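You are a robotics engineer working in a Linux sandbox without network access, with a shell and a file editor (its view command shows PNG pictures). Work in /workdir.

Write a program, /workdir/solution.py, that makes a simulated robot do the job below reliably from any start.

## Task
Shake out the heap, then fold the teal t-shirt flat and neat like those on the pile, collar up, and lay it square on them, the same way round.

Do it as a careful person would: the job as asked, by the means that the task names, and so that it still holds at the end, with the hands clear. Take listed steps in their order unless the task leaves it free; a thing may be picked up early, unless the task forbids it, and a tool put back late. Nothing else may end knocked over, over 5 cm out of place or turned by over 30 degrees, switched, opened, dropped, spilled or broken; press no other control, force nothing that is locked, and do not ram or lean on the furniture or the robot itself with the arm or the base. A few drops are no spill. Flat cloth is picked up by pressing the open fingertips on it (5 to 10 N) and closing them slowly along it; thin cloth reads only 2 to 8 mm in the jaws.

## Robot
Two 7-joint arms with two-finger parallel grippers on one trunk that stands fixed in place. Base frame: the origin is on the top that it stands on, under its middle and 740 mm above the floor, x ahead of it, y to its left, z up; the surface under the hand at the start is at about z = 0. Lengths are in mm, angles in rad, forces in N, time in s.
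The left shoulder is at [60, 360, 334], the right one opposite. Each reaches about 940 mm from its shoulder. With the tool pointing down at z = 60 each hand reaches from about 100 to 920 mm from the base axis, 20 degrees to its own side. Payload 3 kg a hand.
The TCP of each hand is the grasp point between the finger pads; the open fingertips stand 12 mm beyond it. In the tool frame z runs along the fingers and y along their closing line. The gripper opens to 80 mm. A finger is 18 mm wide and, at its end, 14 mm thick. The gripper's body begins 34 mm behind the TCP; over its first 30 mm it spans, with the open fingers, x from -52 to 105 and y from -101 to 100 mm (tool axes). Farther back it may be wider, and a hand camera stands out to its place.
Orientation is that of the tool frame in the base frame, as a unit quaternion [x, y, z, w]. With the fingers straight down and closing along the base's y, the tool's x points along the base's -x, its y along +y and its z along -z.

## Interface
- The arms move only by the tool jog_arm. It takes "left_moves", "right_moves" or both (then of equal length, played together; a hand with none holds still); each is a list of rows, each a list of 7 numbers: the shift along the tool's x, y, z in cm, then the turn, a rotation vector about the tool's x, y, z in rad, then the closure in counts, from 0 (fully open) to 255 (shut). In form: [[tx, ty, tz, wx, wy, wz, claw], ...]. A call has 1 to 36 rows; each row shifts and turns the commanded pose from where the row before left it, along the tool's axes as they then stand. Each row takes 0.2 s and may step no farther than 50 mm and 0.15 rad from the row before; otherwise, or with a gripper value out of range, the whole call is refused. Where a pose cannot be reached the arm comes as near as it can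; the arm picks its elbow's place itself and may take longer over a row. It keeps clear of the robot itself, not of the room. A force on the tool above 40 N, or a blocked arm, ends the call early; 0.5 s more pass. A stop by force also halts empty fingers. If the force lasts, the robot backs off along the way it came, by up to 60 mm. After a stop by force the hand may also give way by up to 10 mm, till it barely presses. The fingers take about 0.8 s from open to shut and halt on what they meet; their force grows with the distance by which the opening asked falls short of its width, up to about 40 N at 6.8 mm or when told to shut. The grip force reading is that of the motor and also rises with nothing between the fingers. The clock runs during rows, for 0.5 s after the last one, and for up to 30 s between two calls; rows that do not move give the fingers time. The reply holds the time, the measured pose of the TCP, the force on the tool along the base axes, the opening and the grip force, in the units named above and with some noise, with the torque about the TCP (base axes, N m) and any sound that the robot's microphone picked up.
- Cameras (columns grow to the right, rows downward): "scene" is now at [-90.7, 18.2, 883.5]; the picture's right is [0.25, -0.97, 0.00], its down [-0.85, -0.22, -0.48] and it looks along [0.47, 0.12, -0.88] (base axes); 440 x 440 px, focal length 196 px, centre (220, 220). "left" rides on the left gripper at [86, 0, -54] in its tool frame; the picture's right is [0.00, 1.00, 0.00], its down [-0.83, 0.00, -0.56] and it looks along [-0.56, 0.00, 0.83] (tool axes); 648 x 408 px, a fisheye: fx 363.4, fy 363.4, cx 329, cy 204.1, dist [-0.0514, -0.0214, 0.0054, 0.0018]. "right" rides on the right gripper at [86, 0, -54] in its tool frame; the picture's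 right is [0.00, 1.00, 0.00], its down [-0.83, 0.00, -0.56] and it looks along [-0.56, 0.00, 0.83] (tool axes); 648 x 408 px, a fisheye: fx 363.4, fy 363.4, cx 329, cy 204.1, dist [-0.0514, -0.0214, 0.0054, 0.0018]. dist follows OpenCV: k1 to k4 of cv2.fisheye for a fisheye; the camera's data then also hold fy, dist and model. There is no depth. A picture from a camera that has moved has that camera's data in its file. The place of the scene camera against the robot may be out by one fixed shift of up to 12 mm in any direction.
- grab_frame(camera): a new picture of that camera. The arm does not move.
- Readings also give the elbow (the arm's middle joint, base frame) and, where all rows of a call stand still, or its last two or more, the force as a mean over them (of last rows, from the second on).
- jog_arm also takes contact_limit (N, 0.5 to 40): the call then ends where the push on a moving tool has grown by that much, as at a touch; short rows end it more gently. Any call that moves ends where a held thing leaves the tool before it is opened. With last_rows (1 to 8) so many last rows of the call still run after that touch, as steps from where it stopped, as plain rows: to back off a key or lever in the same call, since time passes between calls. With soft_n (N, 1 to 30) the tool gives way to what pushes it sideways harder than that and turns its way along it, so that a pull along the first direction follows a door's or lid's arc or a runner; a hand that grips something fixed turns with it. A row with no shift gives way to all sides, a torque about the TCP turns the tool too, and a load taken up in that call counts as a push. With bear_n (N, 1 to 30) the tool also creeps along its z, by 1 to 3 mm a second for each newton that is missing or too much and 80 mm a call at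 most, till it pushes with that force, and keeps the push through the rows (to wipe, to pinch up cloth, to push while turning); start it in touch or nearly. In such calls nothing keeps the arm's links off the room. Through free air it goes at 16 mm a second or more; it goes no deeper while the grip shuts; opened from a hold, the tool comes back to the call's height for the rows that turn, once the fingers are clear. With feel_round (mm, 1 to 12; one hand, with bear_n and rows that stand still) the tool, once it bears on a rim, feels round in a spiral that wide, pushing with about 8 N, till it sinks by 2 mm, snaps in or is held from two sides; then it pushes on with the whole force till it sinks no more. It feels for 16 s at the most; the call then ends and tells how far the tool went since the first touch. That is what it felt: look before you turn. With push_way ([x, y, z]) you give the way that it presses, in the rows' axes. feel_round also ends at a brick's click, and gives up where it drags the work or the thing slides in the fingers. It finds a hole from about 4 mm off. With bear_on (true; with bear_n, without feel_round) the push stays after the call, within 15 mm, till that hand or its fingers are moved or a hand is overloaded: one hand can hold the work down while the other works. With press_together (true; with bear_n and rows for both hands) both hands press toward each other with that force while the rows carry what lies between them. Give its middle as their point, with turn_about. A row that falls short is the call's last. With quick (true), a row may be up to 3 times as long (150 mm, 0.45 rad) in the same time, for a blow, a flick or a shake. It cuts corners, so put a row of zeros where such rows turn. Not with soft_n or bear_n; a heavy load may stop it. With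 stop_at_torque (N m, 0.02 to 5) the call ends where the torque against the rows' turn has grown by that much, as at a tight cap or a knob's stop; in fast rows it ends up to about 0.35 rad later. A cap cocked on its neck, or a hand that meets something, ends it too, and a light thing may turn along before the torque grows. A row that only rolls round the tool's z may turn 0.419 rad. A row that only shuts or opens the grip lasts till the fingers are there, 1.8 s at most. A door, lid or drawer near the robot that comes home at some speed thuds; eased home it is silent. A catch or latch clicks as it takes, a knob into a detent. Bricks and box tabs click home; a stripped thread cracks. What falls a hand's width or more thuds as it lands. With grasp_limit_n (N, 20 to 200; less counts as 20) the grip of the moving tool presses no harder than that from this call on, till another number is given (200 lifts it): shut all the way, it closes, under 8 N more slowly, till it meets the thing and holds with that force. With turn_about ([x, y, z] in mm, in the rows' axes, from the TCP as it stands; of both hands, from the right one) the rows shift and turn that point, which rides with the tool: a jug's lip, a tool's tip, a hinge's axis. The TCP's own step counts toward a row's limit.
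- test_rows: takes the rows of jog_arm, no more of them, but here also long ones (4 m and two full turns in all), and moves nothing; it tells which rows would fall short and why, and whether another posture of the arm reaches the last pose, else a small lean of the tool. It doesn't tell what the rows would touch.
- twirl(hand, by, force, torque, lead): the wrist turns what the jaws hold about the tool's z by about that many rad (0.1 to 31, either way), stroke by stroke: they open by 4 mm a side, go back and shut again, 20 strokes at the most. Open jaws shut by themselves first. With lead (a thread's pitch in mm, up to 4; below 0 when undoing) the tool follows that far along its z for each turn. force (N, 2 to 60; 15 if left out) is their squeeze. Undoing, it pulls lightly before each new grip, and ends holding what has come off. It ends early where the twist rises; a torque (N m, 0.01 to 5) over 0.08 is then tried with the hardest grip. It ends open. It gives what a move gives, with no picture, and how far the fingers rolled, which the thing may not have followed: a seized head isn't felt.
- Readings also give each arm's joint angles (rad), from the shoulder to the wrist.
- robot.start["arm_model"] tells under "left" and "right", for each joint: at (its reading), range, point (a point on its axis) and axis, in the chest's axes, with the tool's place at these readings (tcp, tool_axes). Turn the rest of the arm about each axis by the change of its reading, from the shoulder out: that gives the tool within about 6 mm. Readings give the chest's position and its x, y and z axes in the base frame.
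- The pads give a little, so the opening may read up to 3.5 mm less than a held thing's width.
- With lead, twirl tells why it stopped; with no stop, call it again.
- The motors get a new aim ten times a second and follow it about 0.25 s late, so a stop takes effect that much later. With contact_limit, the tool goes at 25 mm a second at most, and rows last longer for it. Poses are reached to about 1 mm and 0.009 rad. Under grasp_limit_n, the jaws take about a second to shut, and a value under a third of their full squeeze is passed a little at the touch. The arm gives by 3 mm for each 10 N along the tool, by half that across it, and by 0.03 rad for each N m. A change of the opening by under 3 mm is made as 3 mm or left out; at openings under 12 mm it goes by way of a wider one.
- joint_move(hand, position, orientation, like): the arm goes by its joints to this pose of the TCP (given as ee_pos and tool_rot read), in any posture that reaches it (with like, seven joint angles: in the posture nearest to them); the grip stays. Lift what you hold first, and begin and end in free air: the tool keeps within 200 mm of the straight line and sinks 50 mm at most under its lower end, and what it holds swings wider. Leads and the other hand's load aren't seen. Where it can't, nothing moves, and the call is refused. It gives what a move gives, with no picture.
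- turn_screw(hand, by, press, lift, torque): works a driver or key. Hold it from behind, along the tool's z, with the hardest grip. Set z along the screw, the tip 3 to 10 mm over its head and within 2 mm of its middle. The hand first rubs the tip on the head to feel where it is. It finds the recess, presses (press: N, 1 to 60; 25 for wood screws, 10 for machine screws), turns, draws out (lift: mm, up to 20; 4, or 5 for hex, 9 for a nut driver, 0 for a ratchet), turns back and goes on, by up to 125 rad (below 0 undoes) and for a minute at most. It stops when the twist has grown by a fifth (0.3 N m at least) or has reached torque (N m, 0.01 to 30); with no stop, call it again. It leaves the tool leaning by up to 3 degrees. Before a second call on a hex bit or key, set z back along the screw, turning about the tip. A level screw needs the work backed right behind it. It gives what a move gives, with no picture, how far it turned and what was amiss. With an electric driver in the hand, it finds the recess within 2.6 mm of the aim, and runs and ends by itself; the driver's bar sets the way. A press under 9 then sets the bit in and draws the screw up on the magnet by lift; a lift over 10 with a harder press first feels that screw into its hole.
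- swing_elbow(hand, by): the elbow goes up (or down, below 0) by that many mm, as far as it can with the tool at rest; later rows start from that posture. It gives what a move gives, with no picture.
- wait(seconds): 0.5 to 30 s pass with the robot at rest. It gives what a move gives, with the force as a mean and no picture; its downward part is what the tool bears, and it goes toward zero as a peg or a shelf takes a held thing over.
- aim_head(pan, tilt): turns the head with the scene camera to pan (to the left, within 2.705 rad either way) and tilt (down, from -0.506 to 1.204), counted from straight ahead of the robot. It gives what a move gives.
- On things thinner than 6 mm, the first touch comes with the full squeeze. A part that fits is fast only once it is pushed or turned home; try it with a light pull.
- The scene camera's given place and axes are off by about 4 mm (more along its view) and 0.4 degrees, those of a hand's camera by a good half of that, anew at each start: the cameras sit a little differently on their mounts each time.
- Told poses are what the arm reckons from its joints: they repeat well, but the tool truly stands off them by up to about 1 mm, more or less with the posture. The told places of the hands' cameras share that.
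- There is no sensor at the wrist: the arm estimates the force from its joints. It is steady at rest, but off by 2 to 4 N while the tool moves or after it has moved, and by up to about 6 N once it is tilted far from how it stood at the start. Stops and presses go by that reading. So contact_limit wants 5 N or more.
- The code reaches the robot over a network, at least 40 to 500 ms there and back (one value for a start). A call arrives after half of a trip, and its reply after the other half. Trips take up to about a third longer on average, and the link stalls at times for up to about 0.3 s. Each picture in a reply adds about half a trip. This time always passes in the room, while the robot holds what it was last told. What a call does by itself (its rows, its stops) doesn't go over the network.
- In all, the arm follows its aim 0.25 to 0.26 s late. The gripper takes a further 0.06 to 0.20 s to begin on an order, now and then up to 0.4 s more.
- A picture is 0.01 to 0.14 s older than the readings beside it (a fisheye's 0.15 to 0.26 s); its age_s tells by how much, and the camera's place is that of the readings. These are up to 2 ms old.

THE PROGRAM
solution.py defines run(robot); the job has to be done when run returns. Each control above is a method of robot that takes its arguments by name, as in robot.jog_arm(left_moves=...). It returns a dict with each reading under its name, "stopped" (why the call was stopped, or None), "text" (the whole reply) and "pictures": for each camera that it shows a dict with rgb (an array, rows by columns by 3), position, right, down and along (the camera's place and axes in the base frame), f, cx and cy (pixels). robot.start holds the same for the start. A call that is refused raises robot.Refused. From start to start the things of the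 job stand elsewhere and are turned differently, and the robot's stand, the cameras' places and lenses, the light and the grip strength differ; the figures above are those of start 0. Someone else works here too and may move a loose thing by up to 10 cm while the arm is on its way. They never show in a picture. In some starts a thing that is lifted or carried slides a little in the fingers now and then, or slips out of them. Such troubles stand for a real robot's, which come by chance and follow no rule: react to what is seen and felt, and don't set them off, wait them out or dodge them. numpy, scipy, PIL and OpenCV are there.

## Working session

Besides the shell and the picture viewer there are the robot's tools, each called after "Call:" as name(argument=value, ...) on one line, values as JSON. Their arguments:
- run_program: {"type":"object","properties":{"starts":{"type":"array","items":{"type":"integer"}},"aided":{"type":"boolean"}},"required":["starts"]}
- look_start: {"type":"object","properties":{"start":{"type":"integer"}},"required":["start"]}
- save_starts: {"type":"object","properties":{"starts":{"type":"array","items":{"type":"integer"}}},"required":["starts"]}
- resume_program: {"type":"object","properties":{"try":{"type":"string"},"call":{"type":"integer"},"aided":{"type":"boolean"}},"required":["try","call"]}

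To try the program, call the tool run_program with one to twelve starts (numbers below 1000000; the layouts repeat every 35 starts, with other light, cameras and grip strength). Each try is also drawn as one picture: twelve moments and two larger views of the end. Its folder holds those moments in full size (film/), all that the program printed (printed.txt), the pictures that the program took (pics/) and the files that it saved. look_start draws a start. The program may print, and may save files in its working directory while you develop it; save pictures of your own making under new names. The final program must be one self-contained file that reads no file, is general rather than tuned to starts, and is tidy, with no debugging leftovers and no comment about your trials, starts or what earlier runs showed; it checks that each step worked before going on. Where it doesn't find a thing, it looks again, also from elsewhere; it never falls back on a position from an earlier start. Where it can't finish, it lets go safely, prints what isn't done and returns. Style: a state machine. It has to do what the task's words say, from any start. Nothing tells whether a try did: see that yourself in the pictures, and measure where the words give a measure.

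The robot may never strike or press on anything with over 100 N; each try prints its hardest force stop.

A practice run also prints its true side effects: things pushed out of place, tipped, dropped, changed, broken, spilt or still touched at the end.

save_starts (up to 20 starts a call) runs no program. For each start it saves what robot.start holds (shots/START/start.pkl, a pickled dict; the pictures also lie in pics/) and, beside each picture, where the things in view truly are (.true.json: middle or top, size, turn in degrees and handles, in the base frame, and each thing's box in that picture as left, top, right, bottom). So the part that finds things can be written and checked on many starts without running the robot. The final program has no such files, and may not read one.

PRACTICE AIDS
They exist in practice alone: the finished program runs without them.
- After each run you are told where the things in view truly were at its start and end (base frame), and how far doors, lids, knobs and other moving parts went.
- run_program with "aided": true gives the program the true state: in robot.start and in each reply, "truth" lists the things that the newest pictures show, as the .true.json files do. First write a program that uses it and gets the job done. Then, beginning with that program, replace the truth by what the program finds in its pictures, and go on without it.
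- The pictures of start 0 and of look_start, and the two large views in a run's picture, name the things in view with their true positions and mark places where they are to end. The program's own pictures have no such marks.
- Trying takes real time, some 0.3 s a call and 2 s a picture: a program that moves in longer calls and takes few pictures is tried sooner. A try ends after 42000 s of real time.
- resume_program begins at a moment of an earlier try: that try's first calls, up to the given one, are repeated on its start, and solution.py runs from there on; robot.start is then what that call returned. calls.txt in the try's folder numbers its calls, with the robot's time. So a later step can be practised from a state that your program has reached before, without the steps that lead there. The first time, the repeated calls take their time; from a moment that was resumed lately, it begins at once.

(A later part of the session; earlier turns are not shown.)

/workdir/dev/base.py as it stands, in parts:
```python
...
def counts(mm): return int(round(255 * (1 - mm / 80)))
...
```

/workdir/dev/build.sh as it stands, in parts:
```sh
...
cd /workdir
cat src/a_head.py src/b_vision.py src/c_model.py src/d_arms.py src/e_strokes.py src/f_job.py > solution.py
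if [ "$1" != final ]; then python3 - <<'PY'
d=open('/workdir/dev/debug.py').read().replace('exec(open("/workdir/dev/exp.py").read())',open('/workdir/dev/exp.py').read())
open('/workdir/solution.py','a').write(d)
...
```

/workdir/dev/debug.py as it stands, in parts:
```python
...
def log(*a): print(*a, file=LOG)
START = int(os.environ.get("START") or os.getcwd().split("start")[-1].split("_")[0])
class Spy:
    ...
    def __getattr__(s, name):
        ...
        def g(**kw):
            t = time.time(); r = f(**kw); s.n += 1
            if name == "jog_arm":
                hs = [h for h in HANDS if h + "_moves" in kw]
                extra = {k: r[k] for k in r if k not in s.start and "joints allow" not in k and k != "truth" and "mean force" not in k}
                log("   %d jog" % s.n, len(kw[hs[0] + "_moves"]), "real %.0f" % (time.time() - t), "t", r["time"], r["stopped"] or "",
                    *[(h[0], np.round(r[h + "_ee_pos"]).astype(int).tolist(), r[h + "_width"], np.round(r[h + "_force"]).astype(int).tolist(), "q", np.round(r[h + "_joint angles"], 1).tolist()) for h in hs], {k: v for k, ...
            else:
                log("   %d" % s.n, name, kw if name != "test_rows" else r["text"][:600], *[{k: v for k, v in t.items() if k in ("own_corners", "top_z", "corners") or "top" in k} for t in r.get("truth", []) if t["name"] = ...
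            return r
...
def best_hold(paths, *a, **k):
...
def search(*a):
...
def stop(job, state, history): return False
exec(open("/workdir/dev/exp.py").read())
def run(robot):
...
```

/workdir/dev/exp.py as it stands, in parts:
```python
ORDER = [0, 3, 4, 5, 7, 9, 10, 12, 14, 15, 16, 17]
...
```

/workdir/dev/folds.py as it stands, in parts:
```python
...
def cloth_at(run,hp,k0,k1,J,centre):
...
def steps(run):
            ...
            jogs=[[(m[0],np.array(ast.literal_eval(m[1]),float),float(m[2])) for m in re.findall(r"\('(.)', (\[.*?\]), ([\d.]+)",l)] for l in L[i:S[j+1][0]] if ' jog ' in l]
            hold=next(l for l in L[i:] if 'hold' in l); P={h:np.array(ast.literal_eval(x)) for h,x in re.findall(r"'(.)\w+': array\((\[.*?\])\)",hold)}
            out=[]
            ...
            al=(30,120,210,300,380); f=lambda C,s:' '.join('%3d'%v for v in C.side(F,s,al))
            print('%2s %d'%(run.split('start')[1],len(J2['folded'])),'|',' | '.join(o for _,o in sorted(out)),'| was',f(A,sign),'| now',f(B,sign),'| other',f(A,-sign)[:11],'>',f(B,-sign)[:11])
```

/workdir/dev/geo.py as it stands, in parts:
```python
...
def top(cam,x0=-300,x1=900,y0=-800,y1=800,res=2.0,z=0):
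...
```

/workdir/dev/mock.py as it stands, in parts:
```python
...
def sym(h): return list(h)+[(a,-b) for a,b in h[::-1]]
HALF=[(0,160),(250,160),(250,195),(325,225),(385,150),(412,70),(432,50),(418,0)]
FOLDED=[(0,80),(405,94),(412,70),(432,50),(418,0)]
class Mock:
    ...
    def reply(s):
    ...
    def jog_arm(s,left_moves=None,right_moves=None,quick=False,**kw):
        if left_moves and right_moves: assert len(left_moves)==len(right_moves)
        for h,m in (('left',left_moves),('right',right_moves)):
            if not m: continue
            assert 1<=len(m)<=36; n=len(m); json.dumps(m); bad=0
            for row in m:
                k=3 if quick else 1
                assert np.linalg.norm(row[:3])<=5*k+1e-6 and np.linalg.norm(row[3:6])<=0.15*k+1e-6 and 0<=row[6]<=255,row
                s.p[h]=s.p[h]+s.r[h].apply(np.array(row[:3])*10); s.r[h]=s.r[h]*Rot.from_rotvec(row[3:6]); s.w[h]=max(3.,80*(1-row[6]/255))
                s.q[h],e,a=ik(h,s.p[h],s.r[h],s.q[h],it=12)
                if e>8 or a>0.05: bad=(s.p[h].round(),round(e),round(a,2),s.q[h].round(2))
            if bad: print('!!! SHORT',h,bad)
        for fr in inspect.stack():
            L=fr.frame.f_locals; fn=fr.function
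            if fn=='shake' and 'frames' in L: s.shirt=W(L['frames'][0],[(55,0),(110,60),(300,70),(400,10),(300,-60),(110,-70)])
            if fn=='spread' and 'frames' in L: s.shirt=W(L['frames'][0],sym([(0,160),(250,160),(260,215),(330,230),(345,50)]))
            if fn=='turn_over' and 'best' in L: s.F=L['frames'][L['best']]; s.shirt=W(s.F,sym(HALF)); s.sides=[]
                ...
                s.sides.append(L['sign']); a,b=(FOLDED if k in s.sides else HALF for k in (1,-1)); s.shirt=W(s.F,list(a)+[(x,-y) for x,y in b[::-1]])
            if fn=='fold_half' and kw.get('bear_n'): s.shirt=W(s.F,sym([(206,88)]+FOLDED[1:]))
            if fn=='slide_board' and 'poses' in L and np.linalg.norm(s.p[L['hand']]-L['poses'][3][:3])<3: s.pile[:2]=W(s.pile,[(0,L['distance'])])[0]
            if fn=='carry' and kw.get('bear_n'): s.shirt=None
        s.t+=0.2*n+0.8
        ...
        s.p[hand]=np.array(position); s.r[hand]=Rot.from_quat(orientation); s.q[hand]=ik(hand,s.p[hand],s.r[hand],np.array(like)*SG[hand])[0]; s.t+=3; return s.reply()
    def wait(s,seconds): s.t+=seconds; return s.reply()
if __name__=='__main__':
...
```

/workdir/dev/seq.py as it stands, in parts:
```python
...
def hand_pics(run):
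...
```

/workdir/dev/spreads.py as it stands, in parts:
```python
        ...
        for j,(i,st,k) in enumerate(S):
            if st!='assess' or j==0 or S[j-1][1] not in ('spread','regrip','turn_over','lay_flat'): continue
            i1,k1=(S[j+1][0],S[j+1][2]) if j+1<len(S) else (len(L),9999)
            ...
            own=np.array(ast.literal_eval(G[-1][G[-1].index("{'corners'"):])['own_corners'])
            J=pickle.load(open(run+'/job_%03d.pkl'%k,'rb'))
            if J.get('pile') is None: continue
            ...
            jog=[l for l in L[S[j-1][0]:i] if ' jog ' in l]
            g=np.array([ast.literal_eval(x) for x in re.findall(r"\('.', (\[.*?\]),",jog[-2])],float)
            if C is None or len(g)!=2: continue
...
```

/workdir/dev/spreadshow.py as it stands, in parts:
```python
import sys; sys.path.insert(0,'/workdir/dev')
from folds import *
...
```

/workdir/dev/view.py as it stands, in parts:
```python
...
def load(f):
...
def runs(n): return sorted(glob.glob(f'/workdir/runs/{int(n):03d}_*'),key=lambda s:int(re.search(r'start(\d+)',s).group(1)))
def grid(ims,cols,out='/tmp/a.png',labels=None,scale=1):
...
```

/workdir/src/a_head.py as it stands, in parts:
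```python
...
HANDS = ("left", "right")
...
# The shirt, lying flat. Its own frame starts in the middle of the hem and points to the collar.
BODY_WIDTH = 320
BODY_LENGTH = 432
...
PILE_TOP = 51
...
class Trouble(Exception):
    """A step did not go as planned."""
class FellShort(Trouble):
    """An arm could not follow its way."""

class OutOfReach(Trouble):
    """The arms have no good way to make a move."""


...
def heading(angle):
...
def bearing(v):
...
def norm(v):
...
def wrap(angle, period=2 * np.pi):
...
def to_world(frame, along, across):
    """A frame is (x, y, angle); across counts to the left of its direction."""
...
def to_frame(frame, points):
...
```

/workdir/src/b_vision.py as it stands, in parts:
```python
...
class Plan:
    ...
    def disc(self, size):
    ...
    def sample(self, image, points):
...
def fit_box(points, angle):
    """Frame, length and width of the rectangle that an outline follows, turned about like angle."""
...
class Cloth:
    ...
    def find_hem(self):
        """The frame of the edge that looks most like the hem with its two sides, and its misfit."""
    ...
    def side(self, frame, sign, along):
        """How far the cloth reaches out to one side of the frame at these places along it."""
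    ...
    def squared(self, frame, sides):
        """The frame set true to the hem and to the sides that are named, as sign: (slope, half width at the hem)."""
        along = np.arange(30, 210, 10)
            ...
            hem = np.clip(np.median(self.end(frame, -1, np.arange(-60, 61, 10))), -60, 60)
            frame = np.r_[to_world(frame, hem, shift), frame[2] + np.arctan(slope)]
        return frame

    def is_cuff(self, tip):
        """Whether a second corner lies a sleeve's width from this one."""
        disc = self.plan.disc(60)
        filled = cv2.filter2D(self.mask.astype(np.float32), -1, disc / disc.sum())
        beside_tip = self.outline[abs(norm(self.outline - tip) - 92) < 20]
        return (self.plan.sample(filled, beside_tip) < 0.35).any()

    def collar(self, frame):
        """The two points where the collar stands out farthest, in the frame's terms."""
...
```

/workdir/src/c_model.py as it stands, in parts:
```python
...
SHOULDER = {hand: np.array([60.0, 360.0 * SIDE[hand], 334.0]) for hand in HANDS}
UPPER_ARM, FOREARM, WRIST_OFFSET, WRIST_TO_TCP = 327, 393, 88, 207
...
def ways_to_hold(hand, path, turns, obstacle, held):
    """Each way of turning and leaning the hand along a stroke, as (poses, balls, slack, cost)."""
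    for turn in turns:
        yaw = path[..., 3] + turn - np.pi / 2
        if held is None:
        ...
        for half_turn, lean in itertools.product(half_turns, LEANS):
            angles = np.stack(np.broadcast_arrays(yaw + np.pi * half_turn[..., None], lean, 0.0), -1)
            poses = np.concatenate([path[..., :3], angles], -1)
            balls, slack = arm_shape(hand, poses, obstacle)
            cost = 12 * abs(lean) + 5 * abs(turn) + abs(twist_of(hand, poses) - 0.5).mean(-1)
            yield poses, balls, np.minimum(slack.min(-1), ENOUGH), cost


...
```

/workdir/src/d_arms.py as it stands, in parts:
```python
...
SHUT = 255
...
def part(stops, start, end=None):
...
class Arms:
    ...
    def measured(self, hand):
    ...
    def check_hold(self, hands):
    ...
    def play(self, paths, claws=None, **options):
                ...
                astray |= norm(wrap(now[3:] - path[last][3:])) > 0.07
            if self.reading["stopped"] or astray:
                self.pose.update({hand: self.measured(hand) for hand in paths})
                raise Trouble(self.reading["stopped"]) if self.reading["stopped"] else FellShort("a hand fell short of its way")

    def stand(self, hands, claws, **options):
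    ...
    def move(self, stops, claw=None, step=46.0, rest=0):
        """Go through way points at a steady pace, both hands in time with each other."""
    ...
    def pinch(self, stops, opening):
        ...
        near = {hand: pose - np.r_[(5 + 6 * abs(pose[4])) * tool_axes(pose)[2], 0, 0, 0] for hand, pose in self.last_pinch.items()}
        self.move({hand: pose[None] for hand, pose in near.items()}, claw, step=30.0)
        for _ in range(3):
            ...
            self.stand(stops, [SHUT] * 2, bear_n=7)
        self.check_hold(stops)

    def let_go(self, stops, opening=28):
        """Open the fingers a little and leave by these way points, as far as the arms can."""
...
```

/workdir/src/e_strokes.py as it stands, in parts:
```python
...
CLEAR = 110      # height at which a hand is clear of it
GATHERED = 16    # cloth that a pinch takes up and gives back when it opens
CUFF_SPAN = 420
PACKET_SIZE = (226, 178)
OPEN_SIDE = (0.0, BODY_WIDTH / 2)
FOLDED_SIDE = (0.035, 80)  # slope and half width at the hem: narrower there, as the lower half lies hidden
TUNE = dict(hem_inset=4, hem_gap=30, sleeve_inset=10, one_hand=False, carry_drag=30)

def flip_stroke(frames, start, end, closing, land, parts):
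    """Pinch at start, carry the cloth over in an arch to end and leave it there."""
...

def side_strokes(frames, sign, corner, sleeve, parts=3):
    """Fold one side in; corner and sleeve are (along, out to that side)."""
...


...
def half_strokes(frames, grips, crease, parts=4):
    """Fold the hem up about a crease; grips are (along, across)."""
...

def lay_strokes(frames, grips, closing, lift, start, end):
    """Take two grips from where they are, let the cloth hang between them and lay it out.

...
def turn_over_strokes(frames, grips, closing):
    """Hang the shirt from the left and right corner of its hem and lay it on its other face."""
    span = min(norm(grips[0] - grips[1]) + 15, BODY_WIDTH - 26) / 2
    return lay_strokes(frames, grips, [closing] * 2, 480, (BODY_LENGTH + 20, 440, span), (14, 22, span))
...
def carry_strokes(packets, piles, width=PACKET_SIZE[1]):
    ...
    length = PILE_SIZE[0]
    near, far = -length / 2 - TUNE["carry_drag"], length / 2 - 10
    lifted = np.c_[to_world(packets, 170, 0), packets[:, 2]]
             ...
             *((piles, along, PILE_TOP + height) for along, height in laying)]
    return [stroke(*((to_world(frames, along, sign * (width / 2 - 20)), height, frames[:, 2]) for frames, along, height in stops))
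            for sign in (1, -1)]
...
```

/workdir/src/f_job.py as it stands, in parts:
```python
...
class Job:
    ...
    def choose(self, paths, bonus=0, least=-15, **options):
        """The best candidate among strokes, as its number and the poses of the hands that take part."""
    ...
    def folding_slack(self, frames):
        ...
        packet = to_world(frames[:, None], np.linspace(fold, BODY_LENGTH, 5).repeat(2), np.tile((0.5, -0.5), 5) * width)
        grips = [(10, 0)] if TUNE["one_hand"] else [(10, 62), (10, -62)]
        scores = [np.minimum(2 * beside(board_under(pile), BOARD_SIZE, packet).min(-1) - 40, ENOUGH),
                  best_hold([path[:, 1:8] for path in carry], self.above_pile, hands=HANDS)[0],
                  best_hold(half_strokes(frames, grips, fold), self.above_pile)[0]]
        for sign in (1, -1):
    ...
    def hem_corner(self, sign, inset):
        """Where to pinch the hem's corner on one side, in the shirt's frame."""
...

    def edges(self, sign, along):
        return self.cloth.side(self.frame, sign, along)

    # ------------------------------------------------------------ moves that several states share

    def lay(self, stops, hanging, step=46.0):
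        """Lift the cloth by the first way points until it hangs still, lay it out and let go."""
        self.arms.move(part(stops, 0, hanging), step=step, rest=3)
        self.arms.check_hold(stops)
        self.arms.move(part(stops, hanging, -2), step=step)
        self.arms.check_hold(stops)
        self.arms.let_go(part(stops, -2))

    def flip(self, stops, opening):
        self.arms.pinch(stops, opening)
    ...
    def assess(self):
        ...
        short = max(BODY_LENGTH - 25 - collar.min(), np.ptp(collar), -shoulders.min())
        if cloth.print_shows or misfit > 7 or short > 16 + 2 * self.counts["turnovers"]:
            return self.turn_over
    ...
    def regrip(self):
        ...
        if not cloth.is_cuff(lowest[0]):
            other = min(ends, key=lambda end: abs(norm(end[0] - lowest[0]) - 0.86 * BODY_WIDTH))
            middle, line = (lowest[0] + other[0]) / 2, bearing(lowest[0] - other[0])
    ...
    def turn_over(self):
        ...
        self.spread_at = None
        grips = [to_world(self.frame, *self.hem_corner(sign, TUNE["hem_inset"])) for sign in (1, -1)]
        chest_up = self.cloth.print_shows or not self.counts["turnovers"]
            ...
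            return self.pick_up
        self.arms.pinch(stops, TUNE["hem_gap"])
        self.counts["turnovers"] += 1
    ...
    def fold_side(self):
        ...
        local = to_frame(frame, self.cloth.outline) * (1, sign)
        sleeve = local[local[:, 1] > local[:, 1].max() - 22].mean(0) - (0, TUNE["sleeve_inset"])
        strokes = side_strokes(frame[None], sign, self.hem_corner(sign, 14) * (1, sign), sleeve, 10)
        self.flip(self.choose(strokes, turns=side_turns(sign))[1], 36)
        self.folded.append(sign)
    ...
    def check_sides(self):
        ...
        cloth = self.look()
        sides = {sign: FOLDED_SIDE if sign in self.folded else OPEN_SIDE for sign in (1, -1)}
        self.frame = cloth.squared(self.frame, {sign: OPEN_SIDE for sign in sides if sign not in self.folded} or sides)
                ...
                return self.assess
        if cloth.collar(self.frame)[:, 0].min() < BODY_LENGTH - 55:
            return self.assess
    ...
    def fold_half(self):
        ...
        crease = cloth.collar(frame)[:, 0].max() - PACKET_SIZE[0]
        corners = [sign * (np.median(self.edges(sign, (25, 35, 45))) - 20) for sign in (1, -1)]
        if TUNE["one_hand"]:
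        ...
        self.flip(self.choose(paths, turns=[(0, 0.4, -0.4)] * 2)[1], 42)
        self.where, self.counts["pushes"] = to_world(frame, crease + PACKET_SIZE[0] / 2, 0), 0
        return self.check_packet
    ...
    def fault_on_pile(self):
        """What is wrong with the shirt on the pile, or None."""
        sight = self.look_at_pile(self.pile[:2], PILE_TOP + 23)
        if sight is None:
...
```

```bash
cd /workdir; cat > dev/turnovers.py <<'E'
import sys; sys.path.insert(0,'/workdir/dev')
from spreadshow import *
ims=[];lab=[]
for n in sys.argv[1:]:
    for run in runs(n):
        L,S=steps(run); hp=hand_pics(run)
        for j,(i,st,k) in enumerate(S[:-2]):
            if st!='turn_over' or S[j+1][1]!='assess' or S[j-1][1]=='regrip': continue
            J=pickle.load(open(run+'/job_%03d.pkl'%k,'rb')); J2=pickle.load(open(run+'/job_%03d.pkl'%S[j+1][2],'rb')); F=J['frame']
            j2=j+1 if S[j+2][1]!='recover' else j+3
            if j2+1>=len(S): continue
            C=cloth_at(run,hp,S[j2][2],S[j2+1][2],J,J2['where'])
            if C is None: continue
            hold=[l for l in L[i:S[j+1][0]] if "'left': array" in l][-1]; P={h:np.array(ast.literal_eval(x)) for h,x in re.findall(r"'(.)\w+': array\((\[.*?\])\)",hold)}
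            f,m=C.find_hem()
            if f is None: continue
            f=C.squared(f,{1:OPEN_SIDE,-1:OPEN_SIDE}); col=C.collar(f)
            jog=[l for l in L[i:S[j+1][0]] if ' jog ' in l]; g=np.array([ast.literal_eval(x) for x in re.findall(r"\('.', (\[.*?\]),",jog[-2])],float)
            w=re.findall(r"\], ([\d.]+), \[",jog[-3])
            T=[round(np.degrees(wrap(P[h][3]+np.pi/2-F[2],np.pi))) for h in 'lr']
            print(run.split('/')[-1],'turns',T,'lean',[P[h][4] for h in 'lr'],'w',w,'misfit %.1f'%m,'collar',col[:,0].round(),'width',(C.side(f,1,(30,120,200))+C.side(f,-1,(30,120,200))).round(),'rel',to_frame(f,g[:,:2]).round().tolist(),S[j2+1][1])
            R=np.array([heading(f[2]),heading(f[2]+np.pi/2)]); a,b=np.meshgrid(np.arange(460,-30,-2.),np.arange(250,-250,-2.),indexing='ij')
            ims.append(np.clip(C.plan.sample(C.plan.rgb,to_world(f,a,b)),0,255).astype(np.uint8)); lab.append(run.split('/')[-1][1:].replace('_start',':')+str(T))
grid(ims,7,labels=lab)
E
python3 dev/turnovers.py 13
```

```text
013_start0 turns [0, 0] lean [np.float64(0.0), np.float64(0.0)] w ['2.5', '2.7'] misfit 3.1 collar [437. 433.] width [314. 314. 313.] rel [[31.0, 146.0], [30.0, -145.0]] fold_side
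013_start3 turns [0, 0] lean [np.float64(0.0), np.float64(0.2)] w ['3.7', '1.9'] misfit 7.8 collar [438. 434.] width [301. 303. 303.] rel [[44.0, 148.0], [21.0, -135.0]] turn_over
013_start3 turns [0, 0] lean [np.float64(0.0), np.float64(0.2)] w ['2.6', '3.0'] misfit 2.7 collar [429. 429.] width [313. 314. 313.] rel [[18.0, -136.0], [11.0, 143.0]] turn_over
013_start3 turns [0, 0] lean [np.float64(0.0), np.float64(0.2)] w ['2.6', '3.2'] misfit 2.5 collar [432. 430.] width [314. 312. 310.] rel [[18.0, 137.0], [18.0, -151.0]] fold_side
013_start4 turns [0, -45] lean [np.float64(0.0), np.float64(-0.35)] w ['2.2', '2.3'] misfit 4.1 collar [414. 417.] width [307. 309. 313.] rel [[8.0, 126.0], [24.0, -143.0]] fold_side
013_start5 turns [0, 0] lean [np.float64(0.0), np.float64(0.2)] w ['2.9', '2.3'] misfit 3.7 collar [441. 437.] width [312. 310. 312.] rel [[35.0, 146.0], [27.0, -148.0]] fold_side
013_start5 turns [0, -45] lean [np.float64(0.0), np.float64(-0.35)] w ['2.5', '3.5'] misfit 2.9 collar [433. 434.] width [309. 311. 311.] rel [[24.0, 151.0], [43.0, -143.0]] turn_over
013_start5 turns [0, 0] lean [np.float64(0.2), np.float64(0.2)] w ['3.1', '2.6'] misfit 3.4 collar [437. 434.] width [315. 317. 321.] rel [[27.0, 140.0], [20.0, -151.0]] fold_side
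013_start7 turns [0, -45] lean [np.float64(0.2), np.float64(0.2)] w ['2.6', '2.6'] misfit 5.3 collar [399. 397.] width [302. 308. 307.] rel [[-1.0, 156.0], [18.0, -140.0]] fold_side
013_start9 turns [0, -45] lean [np.float64(0.2), np.float64(-0.35)] w ['3.2', '2.0'] misfit 3.8 collar [434. 434.] width [312. 312. 314.] rel [[27.0, 141.0], [29.0, -154.0]] fold_side
013_start10 turns [45, 90] lean [np.float64(0.0), np.float64(-0.17)] w ['3.5', '2.4'] misfit 4.3 collar [394. 398.] width [300. 303. 302.] rel [[15.0, 131.0], [22.0, -162.0]] fold_side
013_start12 turns [0, 0] lean [np.float64(-0.17), np.float64(0.0)] w ['2.5', '2.2'] misfit 4.4 collar [435. 431.] width [308. 307. 307.] rel [[25.0, 141.0], [11.0, -151.0]] fold_side
013_start14 turns [45, 0] lean [np.float64(0.2), np.float64(0.2)] w ['2.9', '2.5'] misfit 3.4 collar [406. 405.] width [314. 310. 314.] rel [[28.0, 143.0], [10.0, -151.0]] fold_side
013_start15 turns [0, 0] lean [np.float64(0.4), np.float64(0.0)] w ['2.8', '2.8'] misfit 2.7 collar [425. 415.] width [310. 310. 310.] rel [[15.0, 143.0], [33.0, -152.0]] fold_side
013_start16 turns [0, -45] lean [np.float64(0.2), np.float64(0.2)] w ['2.4', '1.6'] misfit 4.0 collar [425. 430.] width [310. 308. 310.] rel [[29.0, 140.0], [15.0, -153.0]] fold_side
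013_start17 turns [0, 0] lean [np.float64(0.0), np.float64(0.2)] w ['3.8', '2.7'] misfit 3.2 collar [436. 435.] width [312. 312. 314.] rel [[24.0, 141.0], [32.0, -147.0]] fold_side
```

View /tmp/a.png

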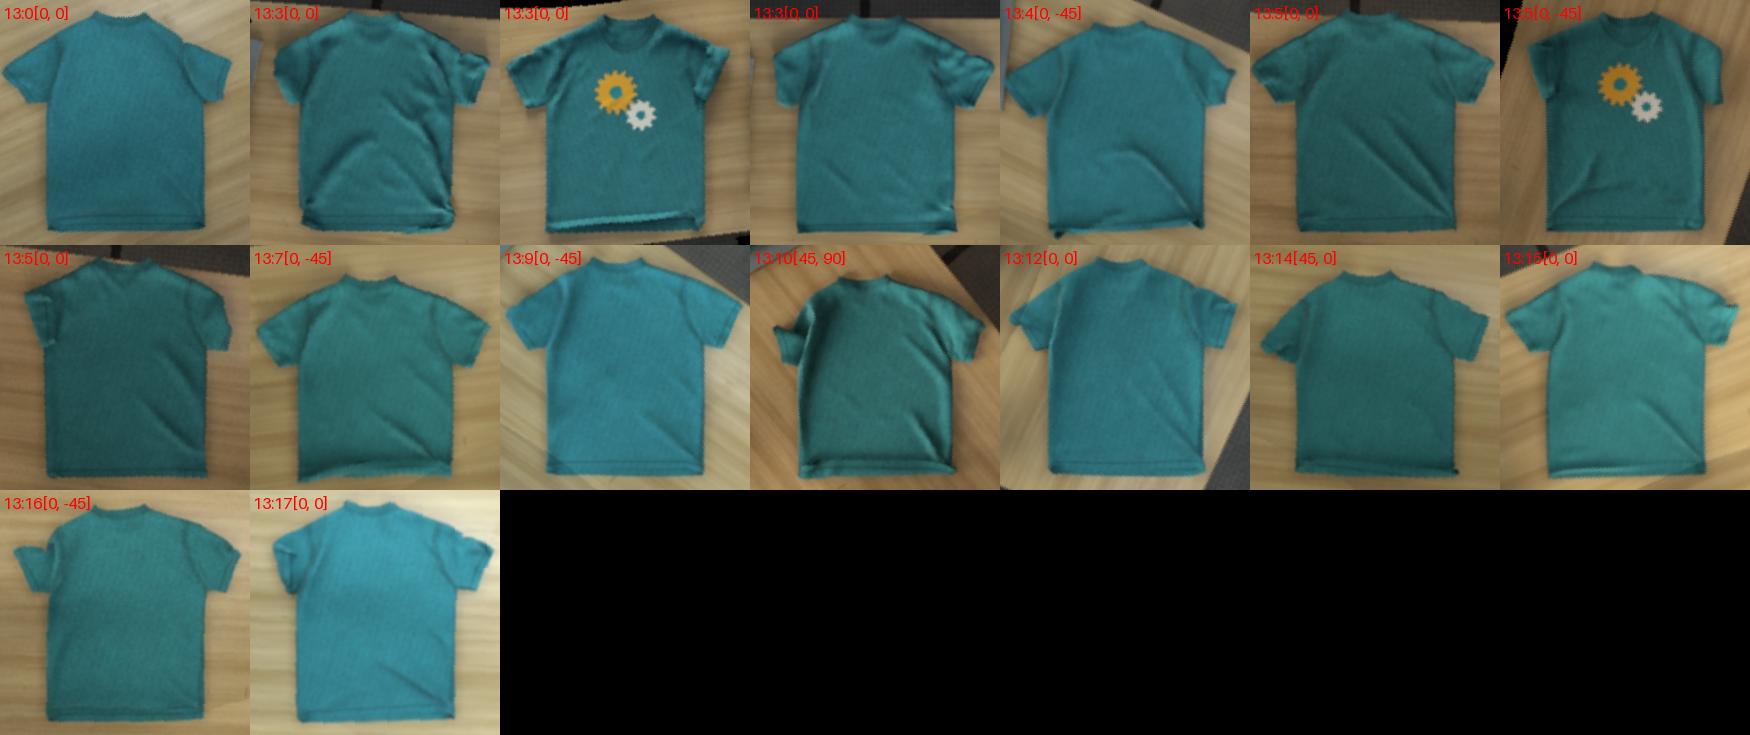

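```bash
cd /workdir; python3 - <<'E'
p='dev/folds.py'; s=open(p).read()
s=s.replace("""print('%2s %d'%(run.split('start')[1],len(J2['folded'])),'|',' | '.join(o for _,o in sorted(out)),'| was',f(A,sign),'| now',f(B,sign),'| other',f(A,-sign)[:11],'>',f(B,-sign)[:11])""",
"""cc=lambda C:sign*C.collar(F)[:,1].mean(); hd=A.side(F,-sign,(30,50,70)).mean()-B.side(F,-sign,(30,50,70)).mean(); o=sorted(out)
            m=[np.mean([float(x) for x in re.search(r':\\s*(-?\\d+)>\\s*(-?\\d+)',t).groups()]) for _,t in o]
            print('%2s %d'%(run.split('start')[1],len(J2['folded'])),'|',' | '.join(t for _,t in o),'| now',f(B,sign),'| collar %3d>%3d hemdrag %2d'%(cc(A),cc(B),hd),'| loss hem %3d top %3d'%(m[0]-B.side(F,sign,(30,50)).mean()+hd,m[1]-B.side(F,sign,(280,300,320)).mean()+cc(B)-cc(A)))""")
open(p,'w').write(s)
E
python3 dev/folds.py 13
```

```text
 0 1 |  17:138> 45 w3.6 t 44 l+0.2 | 314:224>-18 w4.3 t  0 l+0.4 | now  77  85  89  95  94 | collar  10> 22 hemdrag  9 | loss hem  22 top  20
 3 1 |  12:138> 45 w2.9 t  0 l+0.0 | 306:185> 19 w4.3 t-45 l+0.0 | now  74  74  72  72  74 | collar   4> 12 hemdrag 13 | loss hem  29 top  37
 4 1 |   3:126> 58 w4.9 t  0 l-0.2 | 294:231>-26 w3.2 t-89 l-0.3 | now  85  80  76  70  65 | collar  12> 15 hemdrag  5 | loss hem  12 top  34
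 5 1 |  15:134> 50 w3.9 t  0 l+0.0 | 320:232>-27 w3.5 t-44 l+0.2 | now  67  75  77  75  76 | collar  12> 11 hemdrag 10 | loss hem  33 top  25
 5 1 |  12:136> 48 w5.1 t  0 l+0.0 | 340:190> 16 w2.3 t  0 l+0.0 | now  88  97 101 104 105 | collar   3> 13 hemdrag  7 | loss hem  10 top   9
 5 2 |  16:150> 33 w3.0 t  0 l+0.0 | 305:202>  4 w3.6 t  0 l+0.2 | now  95  97  95  92  90 | collar  -7>  2 hemdrag 12 | loss hem   8 top  21
 7 1 |   4:138> 45 w3.8 t  0 l+0.0 | 281:214>-12 w3.5 t  0 l+0.2 | now  93  93  88  87  72 | collar  10> 15 hemdrag  9 | loss hem   6 top  19
 7 2 |  19:143> 41 w4.3 t  0 l+0.0 | 291:210> -5 w3.8 t  0 l+0.0 | now  87  97  98  99  83 | collar -10>  0 hemdrag  6 | loss hem   9 top  14
 9 1 |  20:141> 44 w2.9 t  0 l-0.2 | 317:217>-12 w3.5 t  0 l+0.4 | now  96  98  94  92  88 | collar  16> 15 hemdrag 11 | loss hem   6 top   9
 9 2 |  21:144> 41 w3.6 t-89 l-0.2 | 330:214> -7 w4.1 t  0 l+0.0 | now  69  83  92  93  95 | collar -14>  0 hemdrag  3 | loss hem  26 top  24
10 1 |  10:134> 49 w3.8 t  0 l+0.0 | 265:190> 13 w4.5 t-45 l+0.4 | now  92  91  84  81  76 | collar  24> 21 hemdrag  7 | loss hem   5 top  16
10 2 |  24:154> 33 w4.5 t 89 l-0.3 | 283:215>-11 w3.5 t  0 l+0.4 | now  61  80  91 101  57 | collar -11>  4 hemdrag  2 | loss hem  31 top  17
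12 1 |  21:142> 42 w4.0 t  0 l+0.0 | 315:208> -2 w2.9 t  0 l+0.0 | now  89  93  94  94  94 | collar -13> -8 hemdrag 11 | loss hem  14 top  14
12 2 |  22:136> 49 w3.6 t  0 l-0.2 | 321:225>-19 w3.6 t  0 l+0.4 | now  79  89  92  93  91 | collar  11> 16 hemdrag  6 | loss hem  18 top  14
14 1 |  21:140> 45 w4.0 t  0 l+0.0 | 266:208> -4 w4.0 t  0 l+0.2 | now  89  95  97  95  88 | collar  16> 22 hemdrag 16 | loss hem  17 top  12
14 2 |  15:154> 29 w4.0 t  0 l+0.0 | 288:207> -3 w4.2 t  0 l+0.2 | now  94  98  94  94  79 | collar -16> -6 hemdrag  5 | loss hem   1 top  17
15 1 |  13:137> 47 w3.8 t  0 l+0.0 | 313:216>-12 w3.8 t  0 l+0.2 | now  89  89  87  90  85 | collar  20> 25 hemdrag 12 | loss hem  14 top  16
15 2 |  23:146> 39 w4.2 t  0 l-0.3 | 314:215> -8 w3.6 t  0 l+0.2 | now  93  93  93  95  94 | collar -12> -6 hemdrag  7 | loss hem   6 top  14
16 1 |  17:136> 48 w4.2 t  0 l+0.0 | 324:207> -1 w4.1 t-45 l+0.0 | now  84  84  83  83  82 | collar  13> 11 hemdrag 13 | loss hem  19 top  17
17 1 |  13:132> 51 w4.2 t  0 l+0.0 | 325:191> 14 w3.4 t  0 l+0.0 | now  83  92  93  97  94 | collar  14> 10 hemdrag 11 | loss hem  19 top   2
17 2 |  26:146> 38 w3.0 t  0 l+0.0 | 328:225>-18 w2.3 t  0 l+0.2 | now  94  95  99  97 101 | collar  -8> -2 hemdrag 11 | loss hem   9 top  10
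```

```bash
cd /workdir; cp -r src /tmp/src_013; cat > dev/ed.py <<'E'
class Ed:
    def __init__(s,name): s.p='/workdir/'+name; s.t=open(s.p).read()
    def rep(s,a,b):
        assert s.t.count(a)==1,(s.t.count(a),a)
        s.t=s.t.replace(a,b); return s
    def between(s,a,b,new):
        i=s.t.index(a); j=s.t.index(b,i); s.t=s.t[:i]+new+s.t[j:]; return s
    def save(s): open(s.p,'w').write(s.t)
E
python3 - <<'E'
import sys; sys.path.insert(0,'/workdir/dev')
from ed import Ed
e=Ed('src/a_head.py')
e.rep('BODY_WIDTH = 320','BODY_WIDTH = 312')
e.rep('''class OutOfReach''','''class Jolt(Trouble):
    """A move was stopped by what the hand felt."""


class OutOfReach''').save()

e=Ed('src/b_vision.py')
e.rep('''        """The frame set true to the hem and to the sides that are named, as sign: (slope, half width at the hem)."""''',
'''        """The frame moved to the middle of the hem and aimed at the collar.

        sides names the edges to go by, as sign: (slope, half width at the hem).
        """''')
e.rep('''frame[2] + np.arctan(slope)]
        return frame
''','''frame[2] + np.arctan(slope)]
        return frame + (0, 0, self.collar(frame)[:, 1].mean() / BODY_LENGTH)
''')
e.rep('self.plan.disc(60)','self.plan.disc(36)').rep('< 0.35).any()','< 0.42).any()').save()

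e=Ed('src/c_model.py')
e.rep('''    for turn in turns:
        yaw =''','''    # High up and far out, the fingers point outward to reach farther.
    out = path[..., :3] + (0, 0, WRIST_TO_TCP) - SHOULDER[hand]
    tilt = np.clip((norm(out) - 680) / 200, 0, 0.6) * np.clip((path[..., 2] - 120) / 150, 0, 1)
    for turn in turns:
        yaw =''')
e.rep('''            angles = np.stack(np.broadcast_arrays(yaw + np.pi * half_turn[..., None], lean, 0.0), -1)
            poses = np.concatenate([path[..., :3], angles], -1)
''','''            turned = yaw + np.pi * half_turn[..., None]
            tilts = (lean, 0) - tilt[..., None] * heading(bearing(out) - turned)
            poses = np.concatenate([path[..., :3], turned[..., None], tilts], -1)
''')
e.rep('5 * abs(turn)','25 * abs(turn)').save()

e=Ed('src/d_arms.py')
e.rep('''            if self.reading["stopped"] or astray:
                self.pose.update({hand: self.measured(hand) for hand in paths})
                raise Trouble(self.reading["stopped"]) if self.reading["stopped"] else FellShort("a hand fell short of its way")
''','''            stop = self.reading["stopped"]
            if stop or astray:
                self.pose.update({hand: self.measured(hand) for hand in paths})
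                if not stop:
                    raise FellShort("a hand fell short of its way")
                raise Jolt(stop) if "the tool" in stop else Trouble(stop)
''')
e.between('''        self.move({hand: pose[None] for hand, pose in near''','''        self.check_hold(stops)''','''        with contextlib.suppress(Jolt):
            self.move({hand: pose[None] for hand, pose in near.items()}, claw, step=30.0)
        for _ in range(3):
            with contextlib.suppress(Jolt):
                self.stand(stops, [claw] * 6, bear_n=7)
            if all(self.reading[hand + "_force"][2] > 4.5 for hand in stops):
                break
        try:
            self.stand(stops, [*np.linspace(claw, SHUT, 4), SHUT], bear_n=7)
        except Jolt:
            self.stand(stops, [SHUT] * 3)
''').save()

e=Ed('src/e_strokes.py')
e.rep('''GATHERED = 16    # cloth that a pinch takes up and gives back when it opens
''','''TAKEN_UP = 13    # by so much a crease comes out nearer than half way between pinch and landing
''')
e.rep('PACKET_SIZE = (226, 178)','PACKET_SIZE = (226, 186)')
e.rep('FOLDED_SIDE = (0.035, 80)','FOLDED_SIDE = (0.03, 84)')
e.rep('TUNE = dict(hem_inset=4, hem_gap=30, sleeve_inset=10, one_hand=False, carry_drag=30)','TUNE = dict(half_gap=76, half_land=42, swing=False)')
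e.between('def side_strokes','def lay_strokes','''def side_strokes(frames, sign, corner, sleeve, wider=0, parts=3):
    """Fold one side in; corner and sleeve are (along, out to that side)."""
    strokes = []
    for (along, out), land in ((corner, 26), (sleeve, 32)):
        half_way = np.polyval(FOLDED_SIDE, along) + wider + TAKEN_UP
        strokes.append(flip_stroke(frames, (along, sign * out), (along, sign * (2 * half_way - out)), np.pi / 2, land, parts))
    return strokes


def side_turns(sign):
    return [(0, sign * np.pi / 4), (0, -sign * np.pi / 4)]


def half_stroke(frames, hem, crease, parts=4):
    """Gather both flaps at the middle of the hem and fold it up about a crease."""
    start, end = hem + 16, 2 * (crease - 5) - (hem + 16)
    return flip_stroke(frames, (start, 0), (end, 0), np.pi / 2, TUNE["half_land"], parts)


''')
e.rep('BODY_WIDTH - 26','BODY_WIDTH - 18')
e.rep('''near, far = -length / 2 - TUNE["carry_drag"], length / 2 - 10''','near, far = -length / 2 - 38, length / 2 - 18')
e.rep('(width / 2 - 20)','(width / 2 - 18)').save()

e=Ed('src/f_job.py')
e.rep('''        grips = [(10, 0)] if TUNE["one_hand"] else [(10, 62), (10, -62)]
''','')
e.rep('best_hold(half_strokes(frames, grips, fold), self.above_pile)','best_hold([half_stroke(frames, 0, fold)], self.above_pile)')
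e.rep('''    def flip(self, stops, opening):''','''    def flip(self, stops, opening, release=28):''')
e.rep('''        self.arms.check_hold(stops)
        self.arms.let_go(part(stops, -2))

    def slide_board''','''        self.arms.check_hold(stops)
        self.arms.let_go(part(stops, -2), release)

    def slide_board''')
e.rep('''    def edges(self, sign, along):
        return self.cloth.side(self.frame, sign, along)
''','''    def edges(self, sign, along):
        return self.cloth.side(self.frame, sign, along)

    def too_wide(self, sign):
        """By how much a folded side lies too far out, at places along the part that will be on top."""
        along = np.arange(170, 370, 10)
        return self.edges(sign, along) - np.polyval(FOLDED_SIDE, along)
''')
e.rep('misfit > 7 or','misfit > 6 or').rep('0.86 * BODY_WIDTH','0.88 * BODY_WIDTH')
e.rep('TUNE["hem_inset"]','4').rep('TUNE["hem_gap"]','30').rep('TUNE["sleeve_inset"]','8')
e.rep('''        strokes = side_strokes(frame[None], sign, self.hem_corner(sign, 14) * (1, sign), sleeve, 10)
''','''        wider = np.clip(-0.6 * np.median(self.too_wide(-sign)), -10, 10) if self.folded else 0
        strokes = side_strokes(frame[None], sign, self.hem_corner(sign, 14) * (1, sign), sleeve, wider, 10)
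''')
e.between('''        sides = {sign: FOLDED_SIDE if''','''        if cloth.collar(self.frame)[:, 0].min() < BODY''','''        sides = {-self.folded[0]: OPEN_SIDE} if len(self.folded) == 1 else dict.fromkeys((1, -1), FOLDED_SIDE)
        self.frame = cloth.squared(self.frame, sides)
        errors = [self.too_wide(sign) for sign in self.folded]
        if np.percentile(np.abs([*errors, sum(errors)]), 75, axis=1).max() > 20:
            return self.assess
''')
e.between('''        corners = [sign * (np.median''','''        self.where, self.counts["pushes"]''','''        path = half_stroke(frame[None], cloth.end(frame, -1, (-30, 0, 30)).mean(), crease, 14)
        path[:, 1, 2] += 3
        self.flip(self.choose([path])[1], TUNE["half_gap"], TUNE["half_gap"])
''')
e.rep('PILE_TOP + 23)','PILE_TOP + 33)').save()

e=Ed('dev/debug.py')
e.rep('''*[{k: v for k, v in t.items() if k in ("own_corners", "top_z", "corners") or "top" in k} for t in r.get("truth", []) if t["name"] == "teal t-shirt" and name == "grab_frame" and kw["camera"] != "scene"])''',
'''*[{k: v for k, v in t.items() if k in ("own_corners", "top_z", "corners", "neck")} for t in r.get("truth", []) if t["name"] == "teal t-shirt" and name == "grab_frame" and kw["camera"] != "scene"])
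                for t in r.get("truth", []):
                    if t["name"].startswith("folded") and t["centre"][2] > 30 and name == "grab_frame": log("   truepile", t["centre"][:2], t["yaw"])
                if name == "swing_elbow": log("   elbow", r[kw["hand"] + "_elbow"], r[kw["hand"] + "_joint angles"], r["stopped"])''').save()
open('/workdir/dev/exp.py','w').write('''ORDER = [0, 3, 4, 5, 7, 9, 10, 12, 1, 21, 26, 30]
K = ORDER.index(START % 35) if START % 35 in ORDER else 0
TUNE.update(half_gap=(76, 76, 58)[K % 3], half_land=(42, 32, 36)[K % 3], swing=K % 2 == 1)
log(TUNE)
_look = Job.look
def look(s, *a, **k):
    c = _look(s, *a, **k)
    if s.folded and s.last_check == s.check_sides:
        f = c.squared(s.frame, {g: OPEN_SIDE for g in (1, -1) if g not in s.folded} or {1: FOLDED_SIDE, -1: FOLDED_SIDE})
        log("   sides", s.folded, [c.side(f, g, (30, 120, 210, 300, 370)).round().astype(int).tolist() for g in (1, -1)], "collar", c.collar(f).round().astype(int).tolist())
    if s.last_check == s.check_packet: log("   packet", np.round(fit_box(c.outline, s.frame[2])[1:]))
    return c
Job.look = look
_lap = Job.look_at_pile
def look_at_pile(s, near, top):
    r = _lap(s, near, top)
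    if r and top > PILE_TOP:
        o, g = (to_frame(s.pile, p) for p in r); log("   onpile", o.min(0).round(), o.max(0).round(), "print", (g - s.pile_print).round())
    return r
Job.look_at_pile = look_at_pile
def take_off(s):
    log("   would take off:", s.missing); print("FAULT", s.missing); return s.return_pile
Job.take_off = take_off
_travel = Arms.travel
def travel(s, goals, claw=None):
    _travel(s, goals, claw)
    if TUNE["swing"] and len(goals) == 2 and norm(goals["left"][:3] - goals["right"][:3]) < 185:
        for h in HANDS:
            log("   elbow before", s.reading[h + "_elbow"]); s.reading = s.robot.swing_elbow(hand=h, by=-35)
Arms.travel = travel
def stop(job, state, history): return job.arms.reading["time"] > 330 and state.__name__ in ("pick_up", "turn_over", "regrip", "assess") or job.counts["troubles"] > 3
''')
e=Ed('dev/mock.py')
e.rep("    def wait(","    def swing_elbow(s,hand,by): return s.reply()\n    def wait(").rep('HALF=[(0,160),(250,160)','HALF=[(0,156),(250,156)').rep('FOLDED=[(0,80),(405,94)','FOLDED=[(0,84),(405,96)').rep('sym([(0,160),(250,160),(260','sym([(0,156),(250,156),(260').rep('(206,88)','(206,90)').save()
E
grep -n "stopped" runs/01[123]*/log.txt | sed -E 's/.*stopped in row [0-9]+ \(\w+ hand\): //' | cut -c1-70 | sed -E 's/[0-9]+ N.*//; s/; the comm.*//' | sort | uniq -c
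dev/build.sh; (python3 dev/places.py /tmp/a1.png 0 3 4 5 7 9 10 12 14 15 16 17 > /tmp/m1.txt 2>&1 &  python3 dev/places.py /tmp/a2.png 1 2 21 26 27 30 11 6 20 33 > /tmp/m2.txt 2>&1; wait); cat /tmp/m1.txt /tmp/m2.txt | cut -c1-250
```

```text
      2 the arm was blocked
      6 the arm was blocked (arm near the other arm)
      2 the arm was blocked (forearm on the other arm)
     14 the force on the tool passed its limit at 
      8 the held thing left the tool
0 pile [5.1875e+02 4.8860e+02 1.7000e-01] shift 280 place [252.08  36.57  -0.46] score 32 fit -3 hem 39 fold 34
3 pile [ 4.5644e+02  3.7935e+02 -1.2000e-01] shift 0 place [224.    46.18  -0.34] score 32 fit -1 hem 36 fold 34
4 pile [5.1061e+02 2.0330e+02 3.6000e-01] shift 0 place [ 3.2190e+02 -2.0621e+02  8.0000e-02] score 27 fit -7 hem 35 fold 34
5 pile [4.3389e+02 3.8295e+02 2.3000e-01] shift 120 place [215.24  47.87  -0.27] score 19 fit -1 hem 20 fold 20
7 pile [ 5.0656e+02  4.5837e+02 -2.6000e-01] shift 60 place [220.67 -40.07   0.32] score 32 fit -1 hem 34 fold 34
9 pile [ 4.4670e+02  2.8742e+02 -1.7000e-01] shift 0 place [ 2.9290e+02 -2.2572e+02  2.7000e-01] score 23 fit -8 hem 32 fold 31
10 pile [ 4.4704e+02  2.7467e+02 -1.2000e-01] shift 0 place [207.23  37.65  -0.4 ] score 21 fit -4 hem 26 fold 29
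12 pile [4.1664e+02 4.6095e+02 4.1000e-01] shift 280 place [261.29  26.93  -0.5 ] score 29 fit -5 hem 36 fold 34
14 pile [525.93 480.49   0.  ] shift 180 place [226.02  49.43  -0.35] score 33 fit -1 hem 37 fold 34
15 pile [4.2684e+02 4.8311e+02 1.9000e-01] shift 200 place [219.57  97.96  -0.46] score 20 fit -1 hem 23 fold 20
16 pile [ 4.9954e+02  4.3298e+02 -7.0000e-02] shift 80 place [234.61  70.31  -0.37] score 33 fit -1 hem 35 fold 34
17 pile [5.4555e+02 5.0784e+02 7.0000e-02] shift 260 place [241.56  73.27  -0.4 ] score 33 fit -2 hem 39 fold 34
1 pile [558.95  91.01  -0.8 ] shift 0 place [201.89  29.96  -0.93] score -35 fit -12 hem -13 fold -23
2 pile [541.11 146.96  -0.99] shift 0 place [110.51  14.36  -0.72] score -48 fit -14 hem -31 fold -34
21 pile [553.52 193.12  -0.65] shift 0 place [345.46 125.5   -1.91] score -27 fit -7 hem 16 fold -20
26 pile [601.78 148.62  -0.76] shift 0 place [214.27  44.82  -0.79] score -4 fit -7 hem 3 fold 3
27 pile [537.85 212.94  -0.73] shift 0 place [345.59 123.48  -1.93] score -27 fit -7 hem 16 fold -20
30 pile [ 3.9364e+02  5.2545e+02 -3.3000e-01] shift 60 place [183.18  65.9   -0.27] score -18 fit -0 hem -15 fold -18
11 pile [310.87 175.05  -0.  ] shift 120 place [ 94.28 -70.92  -0.45] score -62 fit -9 hem -53 fold -52
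6 pile [ 4.3044e+02  2.3484e+02 -1.6000e-01] shift 0 place [ 240.   -260.      0.54] score -4 fit -5 hem 14 fold 1
20 pile [5.4367e+02 1.6455e+02 7.0000e-02] shift 0 place [ 3.3795e+02 -1.9526e+02 -1.0000e-02] score 22 fit -10 hem 35 fold 32
33 pile [ 4.2873e+02  3.9197e+02 -1.4000e-01] shift 0 place [ 2.143e+02  1.555e+01 -1.200e-01] score 18 fit -1 hem 22 fold 20
```

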